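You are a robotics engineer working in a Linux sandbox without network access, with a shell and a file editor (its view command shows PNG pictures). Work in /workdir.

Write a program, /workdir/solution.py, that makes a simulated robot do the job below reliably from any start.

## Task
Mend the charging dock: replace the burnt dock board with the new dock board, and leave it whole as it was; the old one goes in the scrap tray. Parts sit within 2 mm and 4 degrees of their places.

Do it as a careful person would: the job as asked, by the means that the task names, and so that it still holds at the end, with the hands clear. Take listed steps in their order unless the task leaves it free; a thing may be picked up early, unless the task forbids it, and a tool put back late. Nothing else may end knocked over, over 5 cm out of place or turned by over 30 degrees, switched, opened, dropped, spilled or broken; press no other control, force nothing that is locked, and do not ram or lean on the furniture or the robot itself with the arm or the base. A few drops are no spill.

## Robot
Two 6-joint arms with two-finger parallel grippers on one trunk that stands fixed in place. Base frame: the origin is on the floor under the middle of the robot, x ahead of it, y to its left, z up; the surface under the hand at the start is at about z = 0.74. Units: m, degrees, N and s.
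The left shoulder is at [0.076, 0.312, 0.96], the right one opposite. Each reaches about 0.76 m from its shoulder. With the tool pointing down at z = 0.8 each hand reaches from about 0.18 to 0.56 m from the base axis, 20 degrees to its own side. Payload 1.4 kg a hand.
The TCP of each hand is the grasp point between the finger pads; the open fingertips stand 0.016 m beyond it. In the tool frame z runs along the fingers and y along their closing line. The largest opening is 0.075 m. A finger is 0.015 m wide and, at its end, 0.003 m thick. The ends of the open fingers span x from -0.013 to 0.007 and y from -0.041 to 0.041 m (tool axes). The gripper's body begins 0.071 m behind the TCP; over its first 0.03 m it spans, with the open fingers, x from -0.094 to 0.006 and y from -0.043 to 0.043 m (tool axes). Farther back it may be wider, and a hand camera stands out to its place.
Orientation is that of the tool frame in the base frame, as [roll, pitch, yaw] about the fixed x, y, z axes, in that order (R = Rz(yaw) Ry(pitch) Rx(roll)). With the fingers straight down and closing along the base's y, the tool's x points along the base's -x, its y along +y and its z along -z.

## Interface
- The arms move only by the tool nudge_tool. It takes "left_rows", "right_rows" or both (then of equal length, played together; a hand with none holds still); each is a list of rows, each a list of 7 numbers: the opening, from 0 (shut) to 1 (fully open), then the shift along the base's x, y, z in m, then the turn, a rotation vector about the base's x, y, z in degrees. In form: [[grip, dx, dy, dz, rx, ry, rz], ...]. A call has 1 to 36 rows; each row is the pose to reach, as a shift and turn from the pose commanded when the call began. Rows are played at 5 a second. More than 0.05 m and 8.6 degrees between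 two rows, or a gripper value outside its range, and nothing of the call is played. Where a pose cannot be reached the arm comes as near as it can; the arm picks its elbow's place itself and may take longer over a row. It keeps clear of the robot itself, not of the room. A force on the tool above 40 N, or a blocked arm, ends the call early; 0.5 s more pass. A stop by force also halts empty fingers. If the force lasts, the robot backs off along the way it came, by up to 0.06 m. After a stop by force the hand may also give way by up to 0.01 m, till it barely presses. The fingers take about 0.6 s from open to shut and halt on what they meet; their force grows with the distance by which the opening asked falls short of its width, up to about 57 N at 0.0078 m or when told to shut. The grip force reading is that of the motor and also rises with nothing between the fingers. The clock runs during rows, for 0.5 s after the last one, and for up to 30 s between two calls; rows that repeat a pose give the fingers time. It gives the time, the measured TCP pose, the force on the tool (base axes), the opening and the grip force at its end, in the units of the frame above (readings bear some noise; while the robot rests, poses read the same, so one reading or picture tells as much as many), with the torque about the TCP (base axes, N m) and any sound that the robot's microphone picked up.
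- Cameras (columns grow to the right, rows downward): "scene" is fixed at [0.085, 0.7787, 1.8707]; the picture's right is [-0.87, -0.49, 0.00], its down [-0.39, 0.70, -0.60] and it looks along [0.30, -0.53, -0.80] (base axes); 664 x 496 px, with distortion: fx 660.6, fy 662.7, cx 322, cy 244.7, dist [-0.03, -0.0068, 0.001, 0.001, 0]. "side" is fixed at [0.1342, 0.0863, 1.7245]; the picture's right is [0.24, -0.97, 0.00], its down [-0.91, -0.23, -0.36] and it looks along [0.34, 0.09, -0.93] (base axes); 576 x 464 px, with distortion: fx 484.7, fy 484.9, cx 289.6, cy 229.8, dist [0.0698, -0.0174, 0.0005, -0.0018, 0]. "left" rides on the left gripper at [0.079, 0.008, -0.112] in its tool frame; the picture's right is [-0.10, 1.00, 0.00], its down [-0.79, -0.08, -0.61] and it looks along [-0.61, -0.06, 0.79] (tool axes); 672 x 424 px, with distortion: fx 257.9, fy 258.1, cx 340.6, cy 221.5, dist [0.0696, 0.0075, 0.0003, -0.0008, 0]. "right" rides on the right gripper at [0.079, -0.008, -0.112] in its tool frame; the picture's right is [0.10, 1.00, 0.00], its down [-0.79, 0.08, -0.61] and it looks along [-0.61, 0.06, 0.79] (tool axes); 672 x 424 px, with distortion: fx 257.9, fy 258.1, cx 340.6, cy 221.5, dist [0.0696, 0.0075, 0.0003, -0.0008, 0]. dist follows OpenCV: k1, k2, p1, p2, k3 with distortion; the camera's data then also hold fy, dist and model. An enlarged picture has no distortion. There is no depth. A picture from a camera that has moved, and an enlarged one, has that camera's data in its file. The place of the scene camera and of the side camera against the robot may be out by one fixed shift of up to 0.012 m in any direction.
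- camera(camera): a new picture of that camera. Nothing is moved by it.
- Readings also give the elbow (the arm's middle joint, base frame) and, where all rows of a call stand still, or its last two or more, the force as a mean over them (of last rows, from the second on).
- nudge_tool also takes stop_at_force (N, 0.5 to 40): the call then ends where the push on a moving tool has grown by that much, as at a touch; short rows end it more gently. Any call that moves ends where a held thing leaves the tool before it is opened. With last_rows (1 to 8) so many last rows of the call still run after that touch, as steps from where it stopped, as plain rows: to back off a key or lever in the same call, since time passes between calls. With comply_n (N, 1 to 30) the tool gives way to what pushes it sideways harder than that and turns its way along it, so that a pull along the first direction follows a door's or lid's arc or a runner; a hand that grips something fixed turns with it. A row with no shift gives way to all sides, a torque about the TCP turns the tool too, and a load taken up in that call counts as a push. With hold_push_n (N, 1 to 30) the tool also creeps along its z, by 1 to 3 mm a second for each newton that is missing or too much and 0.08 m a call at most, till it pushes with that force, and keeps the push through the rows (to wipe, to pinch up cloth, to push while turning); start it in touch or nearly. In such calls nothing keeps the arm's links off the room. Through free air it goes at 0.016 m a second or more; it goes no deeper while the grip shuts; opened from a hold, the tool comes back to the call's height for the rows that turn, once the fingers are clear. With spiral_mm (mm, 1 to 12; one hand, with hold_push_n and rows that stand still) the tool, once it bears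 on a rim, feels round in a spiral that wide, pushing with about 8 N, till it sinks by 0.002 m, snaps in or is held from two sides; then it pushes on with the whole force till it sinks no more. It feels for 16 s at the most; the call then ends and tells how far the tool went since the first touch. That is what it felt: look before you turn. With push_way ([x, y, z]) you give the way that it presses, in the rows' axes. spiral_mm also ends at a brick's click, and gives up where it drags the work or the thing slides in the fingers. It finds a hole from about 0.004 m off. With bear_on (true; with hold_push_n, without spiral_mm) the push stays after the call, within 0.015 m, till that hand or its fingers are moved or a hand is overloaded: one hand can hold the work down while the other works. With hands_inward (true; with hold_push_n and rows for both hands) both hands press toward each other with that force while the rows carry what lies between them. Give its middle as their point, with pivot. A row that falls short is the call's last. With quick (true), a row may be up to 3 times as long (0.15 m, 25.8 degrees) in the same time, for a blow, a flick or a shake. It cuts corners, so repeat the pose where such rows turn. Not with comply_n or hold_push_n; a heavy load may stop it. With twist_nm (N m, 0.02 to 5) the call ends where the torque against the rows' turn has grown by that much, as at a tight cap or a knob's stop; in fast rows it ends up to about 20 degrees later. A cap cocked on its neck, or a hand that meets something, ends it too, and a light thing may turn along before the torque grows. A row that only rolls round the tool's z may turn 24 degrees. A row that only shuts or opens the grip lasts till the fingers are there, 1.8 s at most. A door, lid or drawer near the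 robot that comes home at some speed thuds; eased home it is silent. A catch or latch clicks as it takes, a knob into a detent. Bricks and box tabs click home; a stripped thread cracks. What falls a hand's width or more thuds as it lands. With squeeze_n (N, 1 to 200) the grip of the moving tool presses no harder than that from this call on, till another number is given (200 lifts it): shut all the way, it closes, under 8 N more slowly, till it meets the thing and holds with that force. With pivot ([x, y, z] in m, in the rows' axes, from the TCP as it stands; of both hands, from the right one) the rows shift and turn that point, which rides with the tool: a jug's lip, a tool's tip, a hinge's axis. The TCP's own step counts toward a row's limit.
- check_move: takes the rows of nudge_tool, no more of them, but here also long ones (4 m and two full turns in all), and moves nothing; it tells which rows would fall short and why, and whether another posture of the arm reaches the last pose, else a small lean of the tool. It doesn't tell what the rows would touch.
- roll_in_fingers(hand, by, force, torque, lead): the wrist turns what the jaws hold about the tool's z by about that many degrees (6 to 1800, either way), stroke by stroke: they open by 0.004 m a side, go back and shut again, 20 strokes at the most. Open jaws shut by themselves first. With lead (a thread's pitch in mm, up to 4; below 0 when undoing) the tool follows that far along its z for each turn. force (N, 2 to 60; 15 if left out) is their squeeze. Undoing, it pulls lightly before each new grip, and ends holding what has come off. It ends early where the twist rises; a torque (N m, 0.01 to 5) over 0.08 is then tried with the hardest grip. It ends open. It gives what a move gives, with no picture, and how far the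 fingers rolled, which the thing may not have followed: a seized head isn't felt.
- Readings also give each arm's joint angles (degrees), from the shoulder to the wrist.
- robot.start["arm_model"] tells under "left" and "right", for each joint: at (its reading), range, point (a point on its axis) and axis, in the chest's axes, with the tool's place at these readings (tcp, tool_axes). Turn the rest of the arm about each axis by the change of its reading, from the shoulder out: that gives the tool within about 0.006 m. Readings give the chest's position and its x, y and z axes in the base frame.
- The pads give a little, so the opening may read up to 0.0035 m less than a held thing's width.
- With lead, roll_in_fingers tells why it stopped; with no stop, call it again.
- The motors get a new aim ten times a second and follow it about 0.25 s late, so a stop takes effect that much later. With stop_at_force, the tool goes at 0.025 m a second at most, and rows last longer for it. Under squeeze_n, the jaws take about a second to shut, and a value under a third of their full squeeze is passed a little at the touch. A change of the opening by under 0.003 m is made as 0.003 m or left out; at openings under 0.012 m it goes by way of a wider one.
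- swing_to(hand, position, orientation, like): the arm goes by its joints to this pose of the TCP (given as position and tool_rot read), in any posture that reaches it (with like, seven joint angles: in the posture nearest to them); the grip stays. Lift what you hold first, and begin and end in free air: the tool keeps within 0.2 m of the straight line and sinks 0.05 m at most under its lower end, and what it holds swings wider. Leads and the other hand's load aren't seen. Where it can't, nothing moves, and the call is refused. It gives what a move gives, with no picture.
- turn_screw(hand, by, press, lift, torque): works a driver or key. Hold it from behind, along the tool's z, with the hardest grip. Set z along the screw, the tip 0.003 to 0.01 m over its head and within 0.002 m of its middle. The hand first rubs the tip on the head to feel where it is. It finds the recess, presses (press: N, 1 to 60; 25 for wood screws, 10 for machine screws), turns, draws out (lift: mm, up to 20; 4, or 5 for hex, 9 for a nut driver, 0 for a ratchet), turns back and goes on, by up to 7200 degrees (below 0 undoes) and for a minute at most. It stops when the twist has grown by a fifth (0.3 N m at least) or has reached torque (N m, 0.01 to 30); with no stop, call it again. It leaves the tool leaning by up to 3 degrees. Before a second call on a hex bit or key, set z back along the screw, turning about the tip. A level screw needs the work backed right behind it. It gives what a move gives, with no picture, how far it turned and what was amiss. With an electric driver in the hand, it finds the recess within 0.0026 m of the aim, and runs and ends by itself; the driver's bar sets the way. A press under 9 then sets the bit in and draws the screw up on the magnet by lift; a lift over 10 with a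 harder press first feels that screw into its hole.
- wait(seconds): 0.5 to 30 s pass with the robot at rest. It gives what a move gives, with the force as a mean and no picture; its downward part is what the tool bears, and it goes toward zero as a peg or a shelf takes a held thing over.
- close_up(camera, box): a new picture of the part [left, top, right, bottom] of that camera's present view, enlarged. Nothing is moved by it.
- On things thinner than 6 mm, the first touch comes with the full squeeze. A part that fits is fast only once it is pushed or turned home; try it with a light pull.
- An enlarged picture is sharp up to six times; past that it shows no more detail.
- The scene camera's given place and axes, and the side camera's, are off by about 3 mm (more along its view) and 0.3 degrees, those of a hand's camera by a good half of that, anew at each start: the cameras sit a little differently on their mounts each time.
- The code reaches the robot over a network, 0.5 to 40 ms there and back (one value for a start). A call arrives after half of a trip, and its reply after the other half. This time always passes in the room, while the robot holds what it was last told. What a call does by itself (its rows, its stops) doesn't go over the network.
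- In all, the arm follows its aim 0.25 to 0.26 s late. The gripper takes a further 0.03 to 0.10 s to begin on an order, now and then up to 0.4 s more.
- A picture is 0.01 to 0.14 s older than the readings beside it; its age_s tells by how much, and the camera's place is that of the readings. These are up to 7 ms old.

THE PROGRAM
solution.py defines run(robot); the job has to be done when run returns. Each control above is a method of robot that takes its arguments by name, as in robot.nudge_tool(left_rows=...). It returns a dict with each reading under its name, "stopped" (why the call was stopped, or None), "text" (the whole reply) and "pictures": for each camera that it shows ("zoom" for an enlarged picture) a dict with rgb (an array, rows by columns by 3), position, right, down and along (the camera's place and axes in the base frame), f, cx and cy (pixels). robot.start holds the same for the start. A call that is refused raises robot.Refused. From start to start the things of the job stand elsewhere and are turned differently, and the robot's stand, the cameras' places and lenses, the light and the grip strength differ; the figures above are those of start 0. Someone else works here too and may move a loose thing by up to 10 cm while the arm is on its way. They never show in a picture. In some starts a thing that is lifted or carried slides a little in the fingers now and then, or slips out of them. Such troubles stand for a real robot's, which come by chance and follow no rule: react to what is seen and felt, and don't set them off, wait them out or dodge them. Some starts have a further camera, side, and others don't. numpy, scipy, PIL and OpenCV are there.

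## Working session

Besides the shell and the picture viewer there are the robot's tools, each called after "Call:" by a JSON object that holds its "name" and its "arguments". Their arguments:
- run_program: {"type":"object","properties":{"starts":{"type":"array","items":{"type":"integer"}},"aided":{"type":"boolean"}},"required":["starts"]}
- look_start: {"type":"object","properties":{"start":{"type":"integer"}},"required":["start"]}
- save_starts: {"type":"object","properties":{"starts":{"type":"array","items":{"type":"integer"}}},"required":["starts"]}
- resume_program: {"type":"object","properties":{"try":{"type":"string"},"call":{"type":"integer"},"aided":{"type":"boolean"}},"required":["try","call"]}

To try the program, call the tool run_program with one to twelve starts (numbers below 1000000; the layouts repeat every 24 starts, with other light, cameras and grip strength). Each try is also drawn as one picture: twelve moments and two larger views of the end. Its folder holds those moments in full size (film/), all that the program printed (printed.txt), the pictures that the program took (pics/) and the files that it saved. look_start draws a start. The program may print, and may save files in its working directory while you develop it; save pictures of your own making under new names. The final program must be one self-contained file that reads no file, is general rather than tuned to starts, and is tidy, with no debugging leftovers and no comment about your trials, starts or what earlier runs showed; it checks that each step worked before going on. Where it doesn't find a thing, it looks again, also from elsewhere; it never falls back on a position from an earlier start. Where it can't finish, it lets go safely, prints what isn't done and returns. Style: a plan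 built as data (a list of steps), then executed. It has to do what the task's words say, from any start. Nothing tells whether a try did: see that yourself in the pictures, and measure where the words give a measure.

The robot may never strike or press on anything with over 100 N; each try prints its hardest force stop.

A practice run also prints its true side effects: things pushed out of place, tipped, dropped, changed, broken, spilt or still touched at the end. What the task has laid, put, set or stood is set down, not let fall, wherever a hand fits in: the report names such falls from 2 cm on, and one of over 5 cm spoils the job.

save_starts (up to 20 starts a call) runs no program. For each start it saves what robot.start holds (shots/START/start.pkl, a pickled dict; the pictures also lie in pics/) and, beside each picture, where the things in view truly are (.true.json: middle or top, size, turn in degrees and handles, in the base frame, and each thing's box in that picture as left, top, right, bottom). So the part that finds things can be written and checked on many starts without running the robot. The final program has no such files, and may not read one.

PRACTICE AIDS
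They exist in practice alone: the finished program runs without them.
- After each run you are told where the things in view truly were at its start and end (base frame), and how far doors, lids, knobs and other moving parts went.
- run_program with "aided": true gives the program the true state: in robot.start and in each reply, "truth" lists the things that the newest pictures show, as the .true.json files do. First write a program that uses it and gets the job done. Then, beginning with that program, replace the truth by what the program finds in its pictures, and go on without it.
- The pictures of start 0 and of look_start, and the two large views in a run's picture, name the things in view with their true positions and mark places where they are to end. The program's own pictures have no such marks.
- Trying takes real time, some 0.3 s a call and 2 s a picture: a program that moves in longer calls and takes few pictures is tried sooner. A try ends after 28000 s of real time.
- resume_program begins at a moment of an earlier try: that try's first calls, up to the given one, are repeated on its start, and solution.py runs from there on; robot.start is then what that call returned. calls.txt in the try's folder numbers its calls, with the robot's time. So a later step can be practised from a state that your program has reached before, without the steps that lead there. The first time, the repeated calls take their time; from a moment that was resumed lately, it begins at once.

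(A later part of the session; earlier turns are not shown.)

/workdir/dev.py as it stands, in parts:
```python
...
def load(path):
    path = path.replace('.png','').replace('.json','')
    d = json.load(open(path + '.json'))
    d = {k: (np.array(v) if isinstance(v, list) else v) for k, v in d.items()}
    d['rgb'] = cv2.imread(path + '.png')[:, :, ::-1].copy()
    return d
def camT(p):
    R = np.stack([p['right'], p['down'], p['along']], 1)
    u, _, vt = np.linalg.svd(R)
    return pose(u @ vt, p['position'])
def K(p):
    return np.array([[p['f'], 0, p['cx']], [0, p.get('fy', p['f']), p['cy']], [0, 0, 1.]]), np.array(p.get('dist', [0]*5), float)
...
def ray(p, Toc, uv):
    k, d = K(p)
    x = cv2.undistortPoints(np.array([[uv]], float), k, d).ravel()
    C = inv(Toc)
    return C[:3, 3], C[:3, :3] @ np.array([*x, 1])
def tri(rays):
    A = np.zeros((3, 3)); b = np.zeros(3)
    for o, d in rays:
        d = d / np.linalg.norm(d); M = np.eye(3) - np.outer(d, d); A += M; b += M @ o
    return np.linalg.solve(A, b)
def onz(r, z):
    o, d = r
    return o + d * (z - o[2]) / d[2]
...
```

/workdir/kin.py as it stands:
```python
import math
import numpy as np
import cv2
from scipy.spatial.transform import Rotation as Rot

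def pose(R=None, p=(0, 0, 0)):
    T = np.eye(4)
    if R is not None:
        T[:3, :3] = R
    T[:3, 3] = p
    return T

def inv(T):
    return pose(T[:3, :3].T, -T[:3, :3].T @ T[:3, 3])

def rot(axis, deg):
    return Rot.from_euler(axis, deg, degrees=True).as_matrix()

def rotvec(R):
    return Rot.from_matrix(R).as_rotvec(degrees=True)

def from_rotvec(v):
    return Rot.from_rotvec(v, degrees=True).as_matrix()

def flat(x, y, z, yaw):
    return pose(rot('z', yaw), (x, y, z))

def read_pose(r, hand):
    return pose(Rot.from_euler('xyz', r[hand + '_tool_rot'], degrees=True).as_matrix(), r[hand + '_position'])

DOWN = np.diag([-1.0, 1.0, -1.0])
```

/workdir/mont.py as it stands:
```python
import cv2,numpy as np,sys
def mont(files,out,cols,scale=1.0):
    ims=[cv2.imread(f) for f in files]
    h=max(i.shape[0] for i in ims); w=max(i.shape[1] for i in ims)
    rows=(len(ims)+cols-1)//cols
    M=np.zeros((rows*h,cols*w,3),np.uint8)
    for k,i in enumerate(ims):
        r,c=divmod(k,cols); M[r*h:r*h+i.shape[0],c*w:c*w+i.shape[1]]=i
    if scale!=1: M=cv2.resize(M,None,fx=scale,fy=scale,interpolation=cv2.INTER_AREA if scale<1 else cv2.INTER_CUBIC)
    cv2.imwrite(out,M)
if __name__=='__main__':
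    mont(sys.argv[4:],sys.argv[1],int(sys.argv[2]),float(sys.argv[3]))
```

View /workdir/v/m.png

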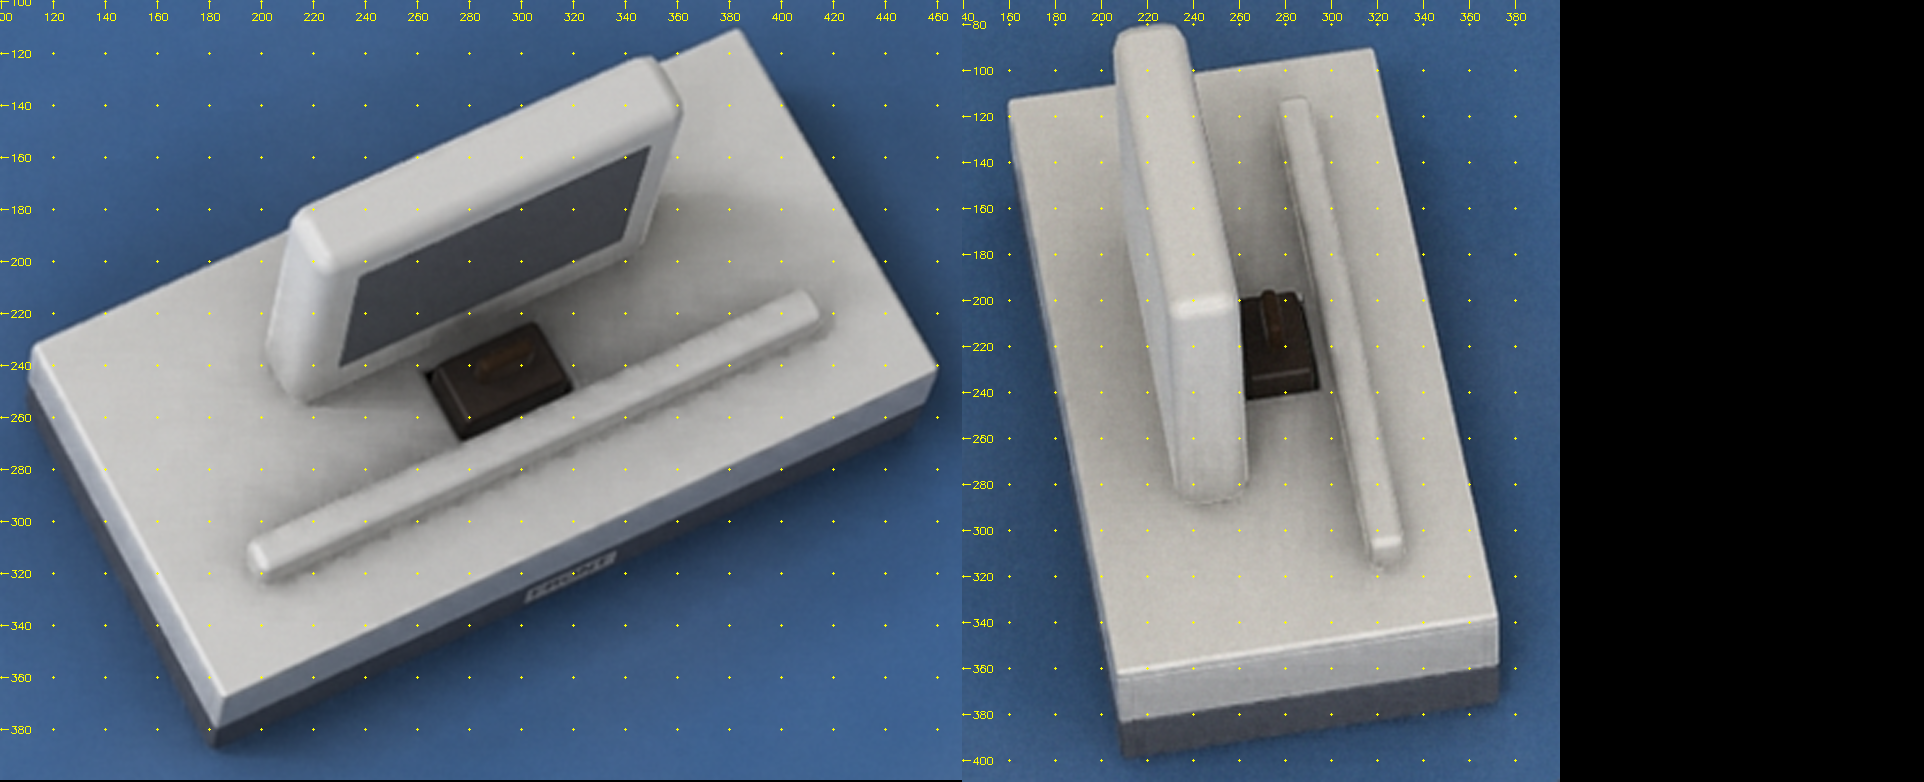

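```bash
cd /workdir; python3 - <<'E'
from dev import *
from scipy.optimize import least_squares
np.set_printoptions(precision=1,suppress=True)
a=load('runs/003_start0/pics/008_zoom'); b=load('runs/003_start0/pics/011_zoom')
D=flat(.545,.067,.74,-50)
def fit(p,P,uv):
    T0=inv(camT(p))@D; k,_=K(p); P=np.array(P)/1000
    def mk(x): return T0@flat(x[0],x[1],0,x[2])
    def f(x):
        T=mk(x); q=(P@T[:3,:3].T+T[:3,3])@k.T
        return (q[:,:2]/q[:,2:]-uv).ravel()
    s=least_squares(f,[0,0,0]); print(s.x*[1000,1000,1],s.fun); return mk(s.x)
for h in (20,22,24):
  Ta=fit(a,[[-56,-29,h],[56,-29,h],[56,29,h],[-56,29,h],[-56,-29,0],[-56,-29,10]],[(184.5,368),(460.5,240),(383.5,110.5),(112,232.5),(183,387),(183.5,379.5)])
  Tb=fit(b,[[-56,-29,h],[56,-29,h],[56,29,h],[-56,29,h],[-56,-29,0],[-56,29,0],[-56,29,10],[-56,-29,10]],[(372,337),(318,90),(159.5,113),(206.5,362),(373,375),(209,399),(208,383),(372.5,358)])
Ta=fit(a,[[-56,-29,22],[56,-29,22],[56,29,22],[-56,29,22]],[(184.5,368),(460.5,240),(383.5,110.5),(112,232.5)])
Tb=fit(b,[[-56,-29,22],[56,-29,22],[56,29,22],[-56,29,22]],[(372,337),(318,90),(159.5,113),(206.5,362)])
pts={'rest top FL':((226,203),(257,200)),'rest top BL':((215,181),(231,203)),'rest top FR':((361,140),(235,82)),'lip L':((199,313),(324,304)),'lipR':((412,215),(284,112)),'win FL':((277,269),(295,238)),'win FR':((320,249),(287,198))}
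for n,(u,v) in pts.items(): print(n,tri([ray(a,Ta,u),ray(b,Tb,v)])*1000)
for u in [(277,269),(320,249),(263,243)]: print('win',onz(ray(a,Ta,u),.022)*1000)
for u in [(238,205),(350,155),(339,192),(230,240.5)]:
  for y in (0.006,0.007,0.008):
    o,d=ray(a,Ta,u); print('pad',(o+d*(y-o[1])/d[1])*1000,end='')
  print()
E
```

```text
[-5.6 -1.5 -0. ] [ 0.6  1.6  2.1  0.5  0.9 -2.7 -1.5 -0.2 -1.8  1.1 -0.4 -0.6]
[-9.8 -2.8 -0.4] [ 1.6  3.1  0.7 -1.2 -1.3 -1.4 -1.   3.2  1.  -1.4 -1.1 -0.5 -1.3 -1.
  1.3 -1.1]
[-6.  -1.9 -0.1] [ 0.5  1.   2.7 -0.   1.5 -3.5 -1.6 -1.  -2.3  2.4 -0.8  0.8]
[-10.5  -2.7  -0.3] [ 1.7  1.3  0.6 -3.2 -1.6 -3.3 -1.1  1.6  1.1  0.2 -1.   1.3 -1.2  0.7
  1.5  0.6]
[-6.3 -2.4 -0.1] [ 0.4  0.5  3.3 -0.6  2.  -4.4 -1.7 -1.9 -2.7  3.8 -1.3  2.1]
[-11.2  -2.6  -0.3] [ 1.9 -0.4  0.4 -5.1 -2.  -5.1 -1.2 -0.1  1.3  1.9 -0.9  3.  -1.1  2.5
  1.6  2.2]
[-6.4 -2.1 -0.2] [-0.5  1.8  2.   1.   0.9 -2.6 -2.4 -0.4]
[-10.8  -2.7  -0.3] [ 1.9  2.1  0.7 -2.5 -1.5 -2.5 -1.   2.3]
rest top FL [-26.    5.   69.5]
rest top BL [-25.6  13.8  69.5]
rest top FR [26.1  4.9 69.7]
lip L [-42.9 -14.2  28.2]
lipR [ 42.5 -14.3  28.1]
win FL [-8.7 -9.6 22.1]
win FR [ 8.5 -9.7 22.7]
win [-8.7 -9.6 22. ]
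win [ 8.7 -9.5 22. ]
win [-8.6  1.4 22. ]
pad [-19.8   6.   59.1]pad [-19.    7.   56.1]pad [-18.2   8.   53. ]
pad [24.2  6.  58.2]pad [25.2  7.  55.2]pad [26.2  8.  52.2]
pad [24.4  6.  25. ]pad [25.4  7.  21.9]pad [26.3  8.  18.7]
pad [-19.8   6.   26.3]pad [-19.    7.   23.1]pad [-18.2   8.   20. ]
```

```bash
cd /workdir; cat > shape0.py <<'E'

MM = 0.001

def unit(v):
    return v / np.maximum(np.linalg.norm(v, axis=-1, keepdims=True), 1e-12)

def apply(T, P):
    return P @ T[:3, :3].T + T[:3, 3]

def twist(x):
    return pose(Rot.from_rotvec(x[3:6]).as_matrix(), x[:3])

def untwist(T):
    return np.concatenate([T[:3, 3], Rot.from_matrix(T[:3, :3]).as_rotvec()])


class Shape:
    """A part as convex solids (which hide things) and points on its edges; given in mm."""
    SPACING = 1.5

    def __init__(self):
        self.solids, self.rows = [], []

    def edge(self, a, b, n1, n2, radius=0.0, weight=1.0, crease=1.0, side=0):
        a, b = np.array(a, float), np.array(b, float)
        length = np.linalg.norm(b - a)
        t = (b - a) / length
        keep = min(radius + 0.7, 0.3 * length)
        n = max(1, round((length - 2 * keep) / self.SPACING))
        for s in keep + (np.arange(n) + 0.5) / n * (length - 2 * keep):
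            self.rows.append([*(a + s * t) * MM, *t, *n1, *n2, radius * MM, weight, crease, side])

    def solid(self, lo, hi):
        self.solids.append((np.vstack([np.eye(3), -np.eye(3)]), np.concatenate([hi, np.negative(lo)]) * MM))

    def box(self, x, y, z, radius=0.0, weight=1.0, crease=1.0, foot=0.0, solid=True):
        lim = np.array([x, y, z], float)
        if solid:
            self.solid(lim[:, 0] + 0.3 * radius, lim[:, 1] - 0.3 * radius)
        for i, j, k in ((0, 1, 2), (1, 0, 2), (2, 0, 1)):
            for sj in (0, 1):
                for sk in (0, 1):
                    a, b = np.zeros(3), np.zeros(3)
                    a[i], b[i] = lim[i]
                    a[j] = b[j] = lim[j, sj]
                    a[k] = b[k] = lim[k, sk]
                    w = weight * (foot if k == 2 and sk == 0 else 1.0)
                    if w:
                        self.edge(a, b, np.eye(3)[j] * (2 * sj - 1), np.eye(3)[k] * (2 * sk - 1),
                                  0.0 if k == 2 and sk == 0 else radius, w, crease)

    def outline(self, corners, normal, weight=1.0):
        for a, b in zip(corners, corners[1:] + corners[:1]):
            self.edge(a, b, normal, normal, weight=weight)

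    def ring(self, x, y, z, r, weight=1.0):
        n = max(8, round(2 * math.pi * r / self.SPACING))
        for a in np.arange(n) * 2 * math.pi / n:
            c, s = math.cos(a), math.sin(a)
            self.rows.append([(x + r * c) * MM, (y + r * s) * MM, z * MM, -s, c, 0, 0, 0, 1, 0, 0, 1, 0, weight, 1, 0])

    def post(self, x, y, r, z0, z1, weight=1.0):
        for side in (-1, 1):
            self.edge((x, y, z0), (x, y, z1), (0, 0, 0), (0, 0, 0), r, weight, side=side)

    def done(self):
        self.rows = np.array(self.rows)
        return self

    def edges_from(self, eye):
        """Edge points, their directions and weights as they show from `eye` (in the part's frame)."""
        P, t, A, B = (self.rows[:, i:i + 3] for i in (0, 3, 6, 9))
        radius, weight, crease, side = self.rows[:, 12:].T
        v = unit(eye - P)
        a, b = (A * v).sum(1), (B * v).sum(1)
        across = unit(np.cross(t, v))
        out = np.where(side != 0, side, np.sign((across * (A + B)).sum(1)))[:, None] * across
        both = (a > 0) & (b > 0)
        P = P + radius[:, None] * (np.where(both[:, None], unit(A + B), out) - A - B)
        weight = weight * np.where(both & (np.abs(A - B).sum(1) > 0), crease, 1.0)
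        facing = (np.maximum(a, b) > 0.08) | (side != 0)
        keep = facing & (weight > 0) & (np.abs((t * v).sum(1)) < 0.96)
        lifted = P + 0.35 * MM * np.where(both[:, None], unit(A + B), out)
        keep[keep] = ~blocked(self.solids, lifted[keep], eye)
        return P[keep], t[keep], weight[keep], np.flatnonzero(keep)


def blocked(solids, P, eye, margin=0.0):
    """Which of the lines from the points P to the eye pass through one of the solids."""
    hit = np.zeros(len(P), bool)
    for normals, offsets in solids:
        gap = offsets + margin - P @ normals.T
        rate = (eye - P) @ normals.T
        with np.errstate(divide='ignore', invalid='ignore'):
            s = gap / rate
        enter = np.where(rate < 0, s, 0).max(1)
        leave = np.where(rate > 0, s, 1).min(1)
        hit |= np.maximum(enter, 0) < np.minimum(leave, 1)
    return hit


class Picture:
    def __init__(self, data):
        self.rgb = data['rgb']
        self.h, self.w = self.rgb.shape[:2]
        self.f = np.array([data['f'], data.get('fy', data['f'])], float)
        self.c = np.array([data['cx'], data['cy']], float)
        self.dist = np.array(data.get('dist', np.zeros(5)), float)
        u, _, vt = np.linalg.svd(np.stack([data['right'], data['down'], data['along']], 1))
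        self.given = pose(u @ vt, data['position'])
        self.log = cv2.GaussianBlur(np.log(self.rgb.astype(np.float32) + 15), (0, 0), 0.7)

    def project(self, P):
        x = P[..., :2] / np.maximum(P[..., 2:], 1e-3)
        if self.dist.any():
            k1, k2, p1, p2, k3 = self.dist
            a, b = x[..., 0], x[..., 1]
            r2 = a * a + b * b
            q = np.minimum(r2, 3.0)
            g = 1 + q * (k1 + q * (k2 + q * k3))
            x = np.stack([a * g + 2 * p1 * a * b + p2 * (r2 + 2 * a * a), b * g + p1 * (r2 + 2 * b * b) + 2 * p2 * a * b], -1)
        return x * self.f + self.c

    def inside(self, uv, border=2):
        return ((uv >= border) & (uv <= (self.w - 1 - border, self.h - 1 - border))).all(-1)

    def sample(self, image, uv):
        m = uv.reshape(len(uv), -1, 2).astype(np.float32)
        out = cv2.remap(image, m, None, cv2.INTER_LINEAR, borderMode=cv2.BORDER_REPLICATE)
        return out.reshape(uv.shape[:-1] + image.shape[2:])


def edge_terms(pic, shape, T, hidden=None):
    """Pixels, normals, Jacobian (pixels along the normal by the part's twist) and weights of the visible edges."""
    P, t, w, index = shape.edges_from(inv(T)[:3, 3])
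    Q = apply(T, P)
    uv = pic.project(Q)
    keep = pic.inside(uv, 4) & (Q[:, 2] > 0.02)
    if hidden is not None:
        keep[keep] = ~hidden(Q[keep])
    P, t, w, Q, uv, index = P[keep], t[keep], w[keep], Q[keep], uv[keep], index[keep]
    G = np.stack([(pic.project(Q + 1e-5 * T[:3, i]) - uv) / 1e-5 for i in range(3)], 2)
    along = np.einsum('nij,nj->ni', G, t)
    w = w * np.clip(np.linalg.norm(along, axis=1) * Q[:, 2] / pic.f[0], 0, 1)
    along = unit(along)
    normal = along[:, ::-1] * (1, -1)
    g = np.einsum('ni,nij->nj', normal, G)
    return uv, normal, np.hstack([g, np.cross(P, g)]), w, index


def find_edges(pic, uv, normal, sigma):
    """For each point the offset along its normal of the likeliest step in colour, and that step's strength."""
    reach = int(np.clip(2.5 * sigma.max(), 3, 40)) + 2
    s = np.arange(-reach, reach + 0.1, 0.5)
    along = normal[:, ::-1] * (1, -1)
    grid = uv[:, None, None] + s[:, None, None] * normal[:, None, None] + np.arange(-2, 3)[:, None] * along[:, None, None]
    profile = pic.sample(pic.log, grid).mean(2)
    step = np.linalg.norm(profile[:, 3:] - profile[:, :-3], axis=2) / 1.5
    s = s[1:-2] + 0.25
    left, mid, right = step[:, :-2], step[:, 1:-1], step[:, 2:]
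    s = s[1:-1]
    strength = np.where((mid >= left) & (mid > right), mid ** 2 / (mid ** 2 + 0.05 ** 2), 0)
    best = (strength * (0.7 + np.minimum(mid, 0.3)) * np.exp(-0.5 * (s / sigma[:, None]) ** 2)).argmax(1)
    i = np.arange(len(uv))
    l, m, r = left[i, best], mid[i, best], right[i, best]
    return s[best] + 0.25 * (l - r) / np.minimum(l - 2 * m + r, -1e-6), strength[i, best]


def refine(pic, shape, T, T0, info0, hidden=None, sigmas=(2.0, 1.4, 1.0, 0.7, 0.5, 0.35, 0.3, 0.3)):
    """Fit the part's pose in the camera to the edges, near the prior (T0, info0); sigmas are in mm."""
    scale = pic.f[0] / T[2, 3] * MM
    for sigma in sigmas:
        uv, normal, J, w, _ = edge_terms(pic, shape, T, hidden)
        if len(uv) < 8:
            return T, np.zeros((6, 6)), 0.0, 0.0
        spread = max(sigma * scale, 0.8)
        offset, strength = find_edges(pic, uv, normal, np.full(len(uv), spread))
        noise = (0.1 * scale) ** 2 + 0.25 ** 2
        away, x = untwist(inv(T0) @ T), np.zeros(6)
        for _ in range(3):
            agree = strength / (1 + ((offset - J @ x) / (0.7 * spread)) ** 2) ** 2
            W = w * agree / (noise * 12)
            H = J.T @ (W[:, None] * J)
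            x = np.linalg.solve(H + info0, J.T @ (W * offset) - info0 @ away)
        T = T @ twist(x)
    return T, H, float((w * agree).sum() / w.sum()), float(w.sum())
E
cat > models0.py <<'E'
def cover_shape(h=12, r0=0.6, bx=27, by0=4, by1=14, bz=62, br=2.0, px=22, pz0=22, pz1=56, py=3.7, lx=44, ly0=-16.5, ly1=-12, lz=18, wx=8.7, wy0=-9.6, wy1=1.6):
    s = Shape()
    s.box((-56, 56), (-29, 29), (0, h), radius=r0, foot=1)
    s.box((-bx, bx), (by0, by1), (h, bz), radius=br, crease=0, weight=0.5)
    s.box((-lx, lx), (ly0, ly1), (h, lz), radius=1.2, crease=0, weight=0.15)
    s.outline([(-px, py, pz0), (px, py, pz0), (px, py, pz1), (-px, py, pz1)], (0, -1, 0))
    s.outline([(-wx, wy0, h), (wx, wy0, h), (wx, wy1, h), (-wx, wy1, h)], (0, 0, 1), 0.5)
    return s.done()
E
cat > t1.py <<'E'
from dev import *
exec(open('shape0.py').read()); exec(open('models0.py').read())
np.set_printoptions(precision=2,suppress=True)
def draw(pic,items,s=2,gamma=1):
    im=cv2.resize((255*(pic.rgb[:,:,::-1]/255.)**gamma).astype(np.uint8),None,fx=s,fy=s,interpolation=cv2.INTER_CUBIC)
    for shape,T in items:
        uv,n,J,w,_=edge_terms(pic,shape,T)
        for p in uv: cv2.circle(im,tuple(np.round(((p+.5)*s-.5)*16).astype(int)),12,(0,0,255),-1,cv2.LINE_AA,4)
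    return im
if __name__=='__main__':
  sh=cover_shape(); ims=[]
  for f,D in (('runs/003_start0/pics/008_zoom',flat(.545,.067,.75,-50)@flat(-.006,-.002,0,0)),('runs/003_start0/pics/011_zoom',flat(.545,.067,.75,-50)@flat(-.0105,-.0027,0,0))):
    pic=Picture(load(f)); T0=inv(pic.given)@D
    T,H,q,n=refine(pic,sh,T0,T0,np.diag(1/np.array([.01]*3+[.02]*3)**2))
    print(untwist(inv(T0)@T)*[1e3,1e3,1e3,57,57,57],q,n); ims.append(draw(pic,[(sh,T)],1.5))
  cv2.imwrite('v/a.png',ims[0]);cv2.imwrite('v/b.png',ims[1])
E
python3 t1.py; python3 mont.py v/m.png 2 1 v/a.png v/b.png
```

```text
[ 1.33  1.67 -6.07  0.04  0.1  -0.23] 0.7189472152655288 417.7958456220276
[-6.99  1.23  8.38 -0.15  1.39 -0.43] 0.6925635005765496 270.5945355065708
```

View /workdir/v/m.png

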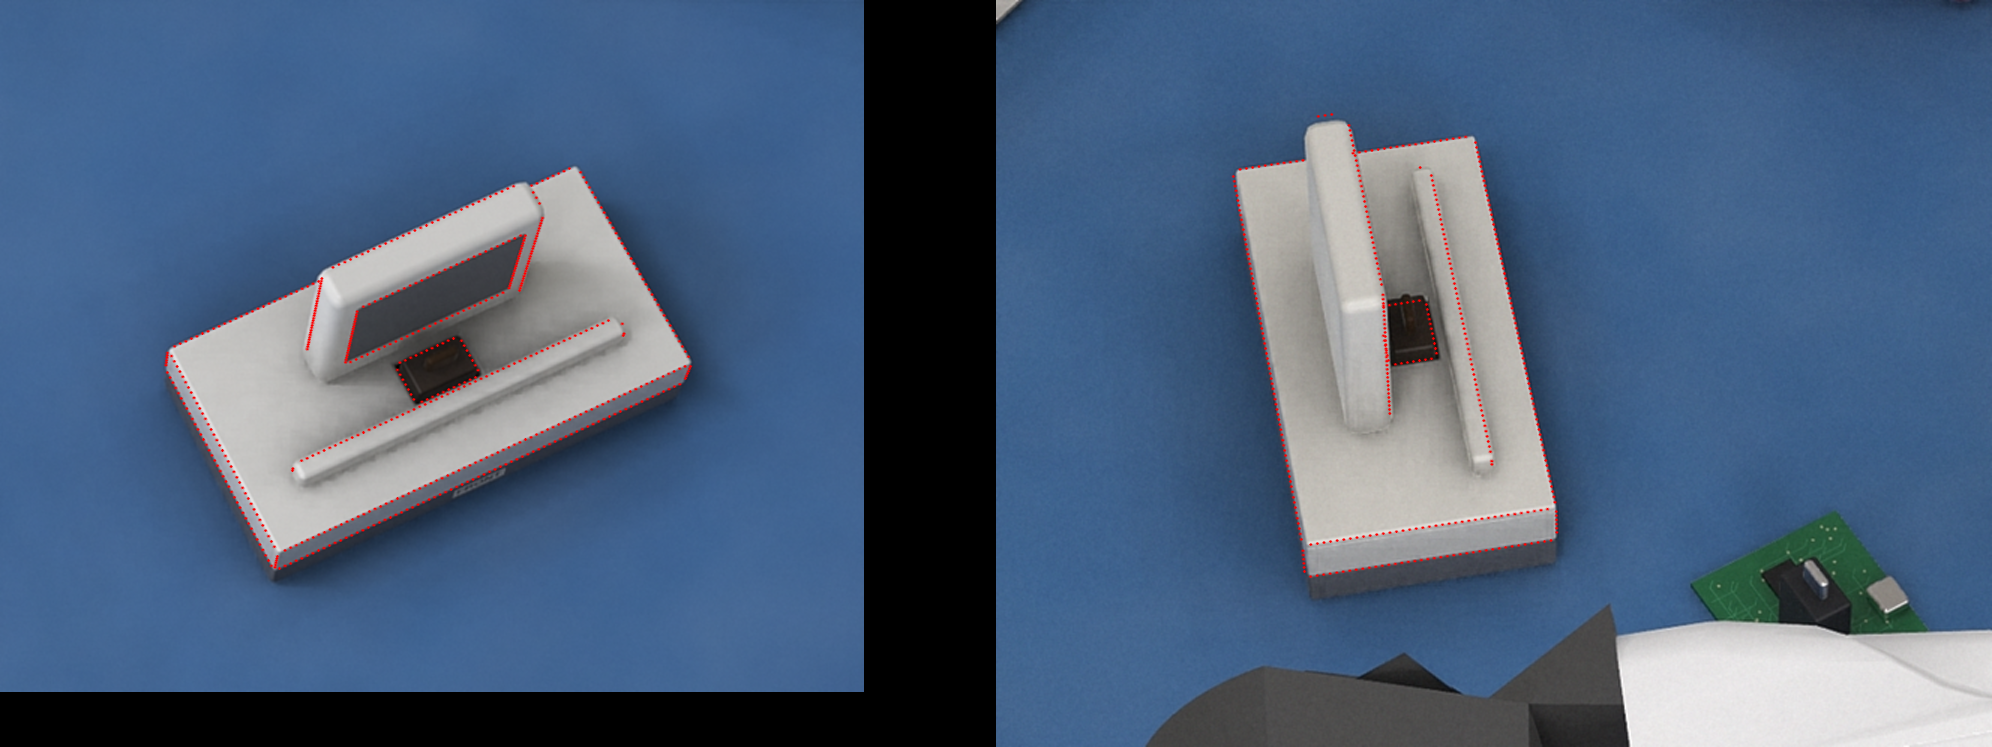

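```bash
cd /workdir; cat > exp_lib.py <<'E'
import time, pickle
np.set_printoptions(precision=1, suppress=True, linewidth=200)
class X:
    def __init__(s, robot):
        s.robot = robot; s.r = robot.start; s.Re = {h: np.eye(3) for h in ('left', 'right')}; s.pe = {h: np.zeros(3) for h in s.Re}; s.grip = {h: s.r[h+'_grip_width']/0.075 for h in s.Re}
        s.log = []
    def true(s, h):
        c = read_pose(s.r, h); return pose(s.Re[h] @ c[:3, :3], c[:3, 3] + s.pe[h])
    def go(s, h, T, grip=None, step=0.03, again=0, **kw):
        if grip is not None: s.grip[h] = grip
        for i in range(1 + again):
            cur = read_pose(s.r, h); Tr = pose(s.Re[h].T @ T[:3, :3], T[:3, 3] - s.pe[h])
            d = Tr[:3, 3] - cur[:3, 3]; w = rotvec(Tr[:3, :3] @ cur[:3, :3].T)
            n = int(max(1, math.ceil(np.linalg.norm(d) / step), math.ceil(np.linalg.norm(w) / 7)))
            rows = [[min(1,s.grip[h]), *(d * k / n), *(w * k / n)] for k in range(1, n + 1)]
            s.r = r = s.robot.nudge_tool(**{h + '_rows': [[float(x) for x in q] for q in rows]}, **kw)
            now = read_pose(r, h)
            print('go', h, n, 'err', (now[:3, 3] - Tr[:3, 3]) * 1000, rotvec(now[:3, :3] @ Tr[:3, :3].T), 'F', r[h + '_wrist_force'], r[h+'_grip_width'], r[h+'_grasp_force'], r['stopped'], [l for l in r['text'].split('\n') if not l.startswith(('left', 'right', 'chest', 'clock'))])
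    def setgrip(s, h, g, **kw):
        s.grip[h] = g
        s.r = r = s.robot.nudge_tool(**{h + '_rows': [[g, 0, 0, 0, 0, 0, 0]] * 2}, **kw)
        print('grip', r[h+'_grip_width'], r[h+'_grasp_force'], r[h + '_wrist_force'], r['stopped'])
    def pic(s, cam, box=None):
        r = s.robot.close_up(camera=cam, box=[float(b) for b in box]) if box is not None else s.robot.camera(camera=cam)
        p = list(r['pictures'].values())[0]
        s.log.append(dict(cam=cam, pic=p, r={k: v for k, v in s.r.items() if k not in ('pictures', 'text')}, truth=r.get('truth')))
        return Picture(p)
    def zoom(s, cam, P, size):
        if cam in ('left', 'right'):
            base = Picture(s.robot.start['pictures'][cam])
            C = s.true(cam) @ s.mount(cam)
        else:
            base = Picture(s.robot.start['pictures'][cam]); C = base.given
        q = apply(inv(C), np.array(P, float)); u = base.project(q); r = size / 2 * base.f[0] / q[2]
        return s.pic(cam, [max(0,u[0] - r), max(0,u[1] - r * .63), min(base.w,u[0] + r), min(base.h,u[1] + r * .63)])
    def mount(s, h):
        return inv(read_pose(s.robot.start, h)) @ Picture(s.robot.start['pictures'][h]).given
    def fix(s, h, shape, D, n=40, pic=None):
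        pic = pic or s.pic(h)
        rng = np.random.default_rng(0); best = None
        tool = s.true(h); M = inv(read_pose(s.r, h)) @ pic.given
        T0 = inv(tool @ M) @ D
        for i in range(n):
            T = inv(tool @ twist(rng.normal(size=6) * [.005, .005, .003, .05, .05, .05] * (i > 0)) @ M) @ D
            out = refine(pic, shape, T, T0, np.diag(1 / np.array([.02] * 3 + [.1] * 3) ** 2), sigmas=(6, 4, 3, 2, 1.4, 1, .7, .5, .4, .3))
            if best is None or out[2] > best[2]: best = out
        t = D @ inv(best[0]) @ inv(M); c = read_pose(s.r, h)
        s.Re[h] = t[:3, :3] @ c[:3, :3].T; s.pe[h] = t[:3, 3] - c[:3, 3]
        print('fix q', round(best[2], 2), 'pe', s.pe[h] * 1000, 'Re', rotvec(s.Re[h]))
    def save(s):
        pickle.dump(s.log, open('log.pkl', 'wb'))
def tr(robot):
    return {t['name']: t for t in robot.start['truth']}
E
cat > exp2.py <<'E'
def run(robot):
    x = X(robot); d = tr(robot)['dock cover']; h = 'left'
    D = flat(*d['centre'][:2], 0.74, d['yaw']); C = D @ flat(0, 0, .010, 0)
    G = rot('z', 90) @ DOWN; sh = cover_shape()
    x.go('right', pose(DOWN, (0.25, -0.3, 1.0)))
    x.go(h, D @ pose(G, (0, 0.01, 0.13)), 1, again=1)
    x.fix(h, sh, C)
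    x.go(h, D @ pose(G, (0, 0.009, 0.095)), 1, again=1)
    x.fix(h, sh, C, 5, x.zoom(h, C[:3, 3] + (0, 0, .02), .17))
    x.go(h, D @ pose(G, (0, 0.009, 0.055)), 1, again=1, step=.01)
    x.fix(h, sh, C, 5, x.zoom(h, C[:3, 3] + (0, 0, .02), .17))
    x.go(h, D @ pose(G, (0, 0.009, 0.055)), 1)
    x.setgrip(h, 0, squeeze_n=30)
    x.zoom(h, C[:3, 3] + (0, 0, .02), .17)
    for z in (.06, .065, .07, .08):
        x.go(h, D @ pose(G, (0, 0.009, z)), step=.003)
    x.zoom(h, C[:3, 3] + (0, 0, .02), .17); x.zoom('scene', C[:3, 3] + (0, 0, .02), .2); x.zoom('side', C[:3, 3] + (0, 0, .02), .2)
    x.go(h, D @ pose(G, (0, 0.009, .11)), step=.01)
    P = flat(0.36, 0.31, 0.73, -90)
    x.go(h, P @ pose(G, (0, 0.009, .12)), step=.02)
    x.zoom('scene', D[:3, 3] + (0, 0, .01), .17); x.zoom('side', D[:3, 3] + (0, 0, .01), .17)
    x.go(h, P @ pose(G, (0, 0.009, .07)), step=.02, again=1)
    x.go(h, P @ pose(G, (0, 0.009, .045)), step=.003, stop_at_force=6)
    x.setgrip(h, 1)
    x.go(h, P @ pose(G, (0, 0.009, .12)), step=.02)
    x.zoom(h, P[:3, 3] + (0, 0, .03), .17)
    for dy, yaw in ((0.01, 0), (0.05, 0), (0.0, 50), (0.0, -50)):
        x.go(h, D @ pose(rot('z', yaw) @ G, (0, dy, 0.09)), 1)
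        x.zoom(h, D[:3, 3] + (0, 0, .01), .15)
    x.save()
E
cat kin.py shape0.py models0.py exp_lib.py exp2.py > solution.py
```

```text
(no output)
```

Call:
{"name": "run_program", "arguments": {"starts": [13], "aided": true}}

```text
start 13: the program ran to its end; ended at 38 s after 38 calls; force stops 0; side effects: none; picture: runs/005_start13/film.png
truly, at the start (base frame, m): dock base middle [0.441, 0.189, 0.75], turned -84.0 degrees; new dock board middle [0.494, 0.071, 0.754], turned -127.0 degrees; dock cover middle [0.441, 0.189, 0.781], turned -84.0 degrees; burnt dock board middle [0.441, 0.189, 0.759], turned -84.0 degrees; dock scrap top [0.525, -0.12, 0.744], turned -93.0 degrees; rubber stamp middle [0.325, 0.15, 0.779], turned -86.0 degrees; board rest middle [0.505, 0.37, 0.747], turned -86.0 degrees; scrap tray middle [0.525, -0.12, 0.754], turned -93.0 degrees
truly, at the end (base frame, m): dock base middle [0.359, 0.302, 0.75], turned -90.0 degrees; new dock board middle [0.494, 0.071, 0.754], turned -127.0 degrees; dock cover middle [0.359, 0.302, 0.781], turned -90.0 degrees; burnt dock board middle [0.359, 0.302, 0.759], turned -90.0 degrees; dock scrap top [0.525, -0.12, 0.744], turned -93.0 degrees; rubber stamp middle [0.325, 0.15, 0.779], turned -86.0 degrees; board rest middle [0.505, 0.37, 0.747], turned -86.0 degrees; leaflet middle [0.763, 0.255, 0.873], turned -107.0 degrees; scrap tray middle [0.525, -0.12, 0.754], turned -93.0 degrees
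go right 8 err [ 1.1 -0.5 -0.3] [-0.7 -0.4 -0.1] F [0.2, 0.5, 0.7] 0.075 0.0 None []
go left 7 err [-0.3  0.6  1.9] [-0.1 -0.2 -0.2] F [-1.9, 0.1, -0.3] 0.075 0.0 None []
go left 1 err [ 0.4  0.4 -0.5] [ 0.   0.  -0.2] F [-0.8, 0.0, -0.1] 0.075 0.1 None []
fix q 0.58 pe [ 1.5  6.9 -2. ] Re [2.4 3.7 4.9]
go left 2 err [-0.2  1.2 -2.6] [0.3 0.9 1. ] F [1.5, 0.0, 0.1] 0.075 0.0 None []
go left 1 err [-0.   0.2  0.1] [-0.1 -0.2 -0.4] F [1.3, -0.2, -0.7] 0.075 0.1 None []
fix q 0.71 pe [-0.4  6.2 -2.2] Re [2.9 4.  5.2]
go left 4 err [ 2.1 -1.1  3.8] [ 0.2 -0.7 -0.2] F [0.6, -0.5, -0.3] 0.075 0.1 None []
go left 1 err [-1.  -1.2 -0.4] [-0.3  0.  -0.1] F [-0.6, -0.2, 0.3] 0.075 0.0 None []
fix q 0.6 pe [-0.5  5.1 -1.5] Re [2.7 4.  5. ]
go left 1 err [-1.9 -0.8 -0.9] [-0.2  0.3 -0. ] F [0.7, -0.4, -0.1] 0.075 0.1 None []
grip 0.0554 30.1 [-0.9, 1.5, -0.4] None
go left 3 err [-1.4  0.4 -5.9] [ 0.1  0.3 -0. ] F [0.0, 0.8, -2.0] 0.0554 30.3 None []
go left 4 err [-1.4  0.1 -6.2] [ 0.2  0.6 -0. ] F [0.2, -0.4, -3.8] 0.0554 30.4 None []
go left 4 err [-0.5 -0.  -1. ] [ 0.   0.2 -0. ] F [1.5, -0.3, -4.4] 0.0554 30.0 None []
go left 4 err [ 0.4  0.7 -0.8] [ 0.  -0.1  0.1] F [-0.2, -1.3, -3.7] 0.0554 30.3 None []
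go left 4 err [ 1.1 -0.2  0.3] [ 0.  -0.1 -0. ] F [1.5, -0.5, -3.1] 0.0554 30.7 None []
go left 8 err [ 1.2 -1.3  6.8] [-0.5 -0.3  0.1] F [0.9, 0.7, -2.8] 0.0554 29.5 None []
go left 3 err [ 1.3 -0.3  3.6] [-0.4 -0.8  0.1] F [0.8, -1.1, -3.2] 0.0554 30.2 None []
go left 1 err [-1.3 -1.  -1.4] [-0.2  0.2 -0.2] F [0.5, 0.1, -3.7] 0.0554 30.6 None []
go left 8 err [-0.  -0.1 19.9] [-0.2  0.1 -0.1] F [0.0, 0.1, 0.2] 0.0554 30.4 stopped in row 6 (left hand): the force on the tool changed by as much as was asked; the commanded pose now lies on the row's line, as far along as the tool got ["stopped in row 6 (left hand): the force on the tool changed by as much as was asked; the commanded pose now lies on the row's line, as far along as the tool got"]
grip 0.075 0.0 [-0.2, 0.6, -0.1] None
go left 3 err [-1.9  0.3 -3.4] [ 0.2  0.6 -0.1] F [0.8, -0.3, -0.1] 0.075 0.0 None []
go left 5 err [1.9 0.8 4.6] [-0.3 -0.7  0.1] F [-2.8, 1.6, 0.0] 0.075 0.1 None []
go left 2 err [-1.7 -3.4 -0.3] [ 0.1 -0.1  0.1] F [-3.1, 1.7, -0.5] 0.075 0.1 None []
go left 8 err [ 1.   2.9 -3.4] [ 0.1  1.1 -0.6] F [-1.0, 0.2, -0.4] 0.075 0.1 None []
go left 15 err [-0.4  0.6  0.7] [-0.5  0.7  0.9] F [-1.8, 0.9, -0.1] 0.075 0.1 None []
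```

```bash
cd /workdir; d=$(ls -d runs/* | tail -1); ls $d; head -c 2500 $d/printed.txt; python3 mont.py v/m.png 3 1 $(ls $d/pics/*.png | grep -v 000_ | tail -12)
```

```text
calls.txt
film
film.png
log.pkl
pics
printed.txt
solution.py
go right 8 err [ 1.1 -0.5 -0.3] [-0.7 -0.4 -0.1] F [0.2, 0.5, 0.7] 0.075 0.0 None []
go left 7 err [-0.3  0.6  1.9] [-0.1 -0.2 -0.2] F [-1.9, 0.1, -0.3] 0.075 0.0 None []
go left 1 err [ 0.4  0.4 -0.5] [ 0.   0.  -0.2] F [-0.8, 0.0, -0.1] 0.075 0.1 None []
fix q 0.58 pe [ 1.5  6.9 -2. ] Re [2.4 3.7 4.9]
go left 2 err [-0.2  1.2 -2.6] [0.3 0.9 1. ] F [1.5, 0.0, 0.1] 0.075 0.0 None []
go left 1 err [-0.   0.2  0.1] [-0.1 -0.2 -0.4] F [1.3, -0.2, -0.7] 0.075 0.1 None []
fix q 0.71 pe [-0.4  6.2 -2.2] Re [2.9 4.  5.2]
go left 4 err [ 2.1 -1.1  3.8] [ 0.2 -0.7 -0.2] F [0.6, -0.5, -0.3] 0.075 0.1 None []
go left 1 err [-1.  -1.2 -0.4] [-0.3  0.  -0.1] F [-0.6, -0.2, 0.3] 0.075 0.0 None []
fix q 0.6 pe [-0.5  5.1 -1.5] Re [2.7 4.  5. ]
go left 1 err [-1.9 -0.8 -0.9] [-0.2  0.3 -0. ] F [0.7, -0.4, -0.1] 0.075 0.1 None []
grip 0.0554 30.1 [-0.9, 1.5, -0.4] None
go left 3 err [-1.4  0.4 -5.9] [ 0.1  0.3 -0. ] F [0.0, 0.8, -2.0] 0.0554 30.3 None []
go left 4 err [-1.4  0.1 -6.2] [ 0.2  0.6 -0. ] F [0.2, -0.4, -3.8] 0.0554 30.4 None []
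go left 4 err [-0.5 -0.  -1. ] [ 0.   0.2 -0. ] F [1.5, -0.3, -4.4] 0.0554 30.0 None []
go left 4 err [ 0.4  0.7 -0.8] [ 0.  -0.1  0.1] F [-0.2, -1.3, -3.7] 0.0554 30.3 None []
go left 4 err [ 1.1 -0.2  0.3] [ 0.  -0.1 -0. ] F [1.5, -0.5, -3.1] 0.0554 30.7 None []
go left 8 err [ 1.2 -1.3  6.8] [-0.5 -0.3  0.1] F [0.9, 0.7, -2.8] 0.0554 29.5 None []
go left 3 err [ 1.3 -0.3  3.6] [-0.4 -0.8  0.1] F [0.8, -1.1, -3.2] 0.0554 30.2 None []
go left 1 err [-1.3 -1.  -1.4] [-0.2  0.2 -0.2] F [0.5, 0.1, -3.7] 0.0554 30.6 None []
go left 8 err [-0.  -0.1 19.9] [-0.2  0.1 -0.1] F [0.0, 0.1, 0.2] 0.0554 30.4 stopped in row 6 (left hand): the force on the tool changed by as much as was asked; the commanded pose now lies on the row's line, as far along as the tool got ["stopped in row 6 (left hand): the force on the tool changed by as much as was asked; the commanded pose now lies on the row's line, as far along as the tool got"]
grip 0.075 0.0 [-0.2, 0.6, -0.1] None
go left 3 err [-1.9  0.3 -3.4] [ 0.2  0.6 -0.1] F [0.8, -0.3, -0.1] 0.075 0.0 None []
go left 5 err [1.9 0.8 4.6] [-0.3 -0.7  0.1] F [-2.8, 1.6, 0.0] 0.075 0.1 None []
go left 2 err [-1.7 -3.4 -0.3] [ 0.1 -0.1  0.1] F [-3.1, 1.7, -0.5] 0.075 0.1 None []
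go left 8 err [ 1.   2.9 -3.4] [ 0.1  1.1 -0.6] F [-1.0, 0.2, -0.4] 0.075 0.1 None []
go left 15 err [-0.4  0.6  0.7] [-0.5  0.7  0.9] F [-1.8, 0.9, -0.1] 0.075 0.1 None []
```

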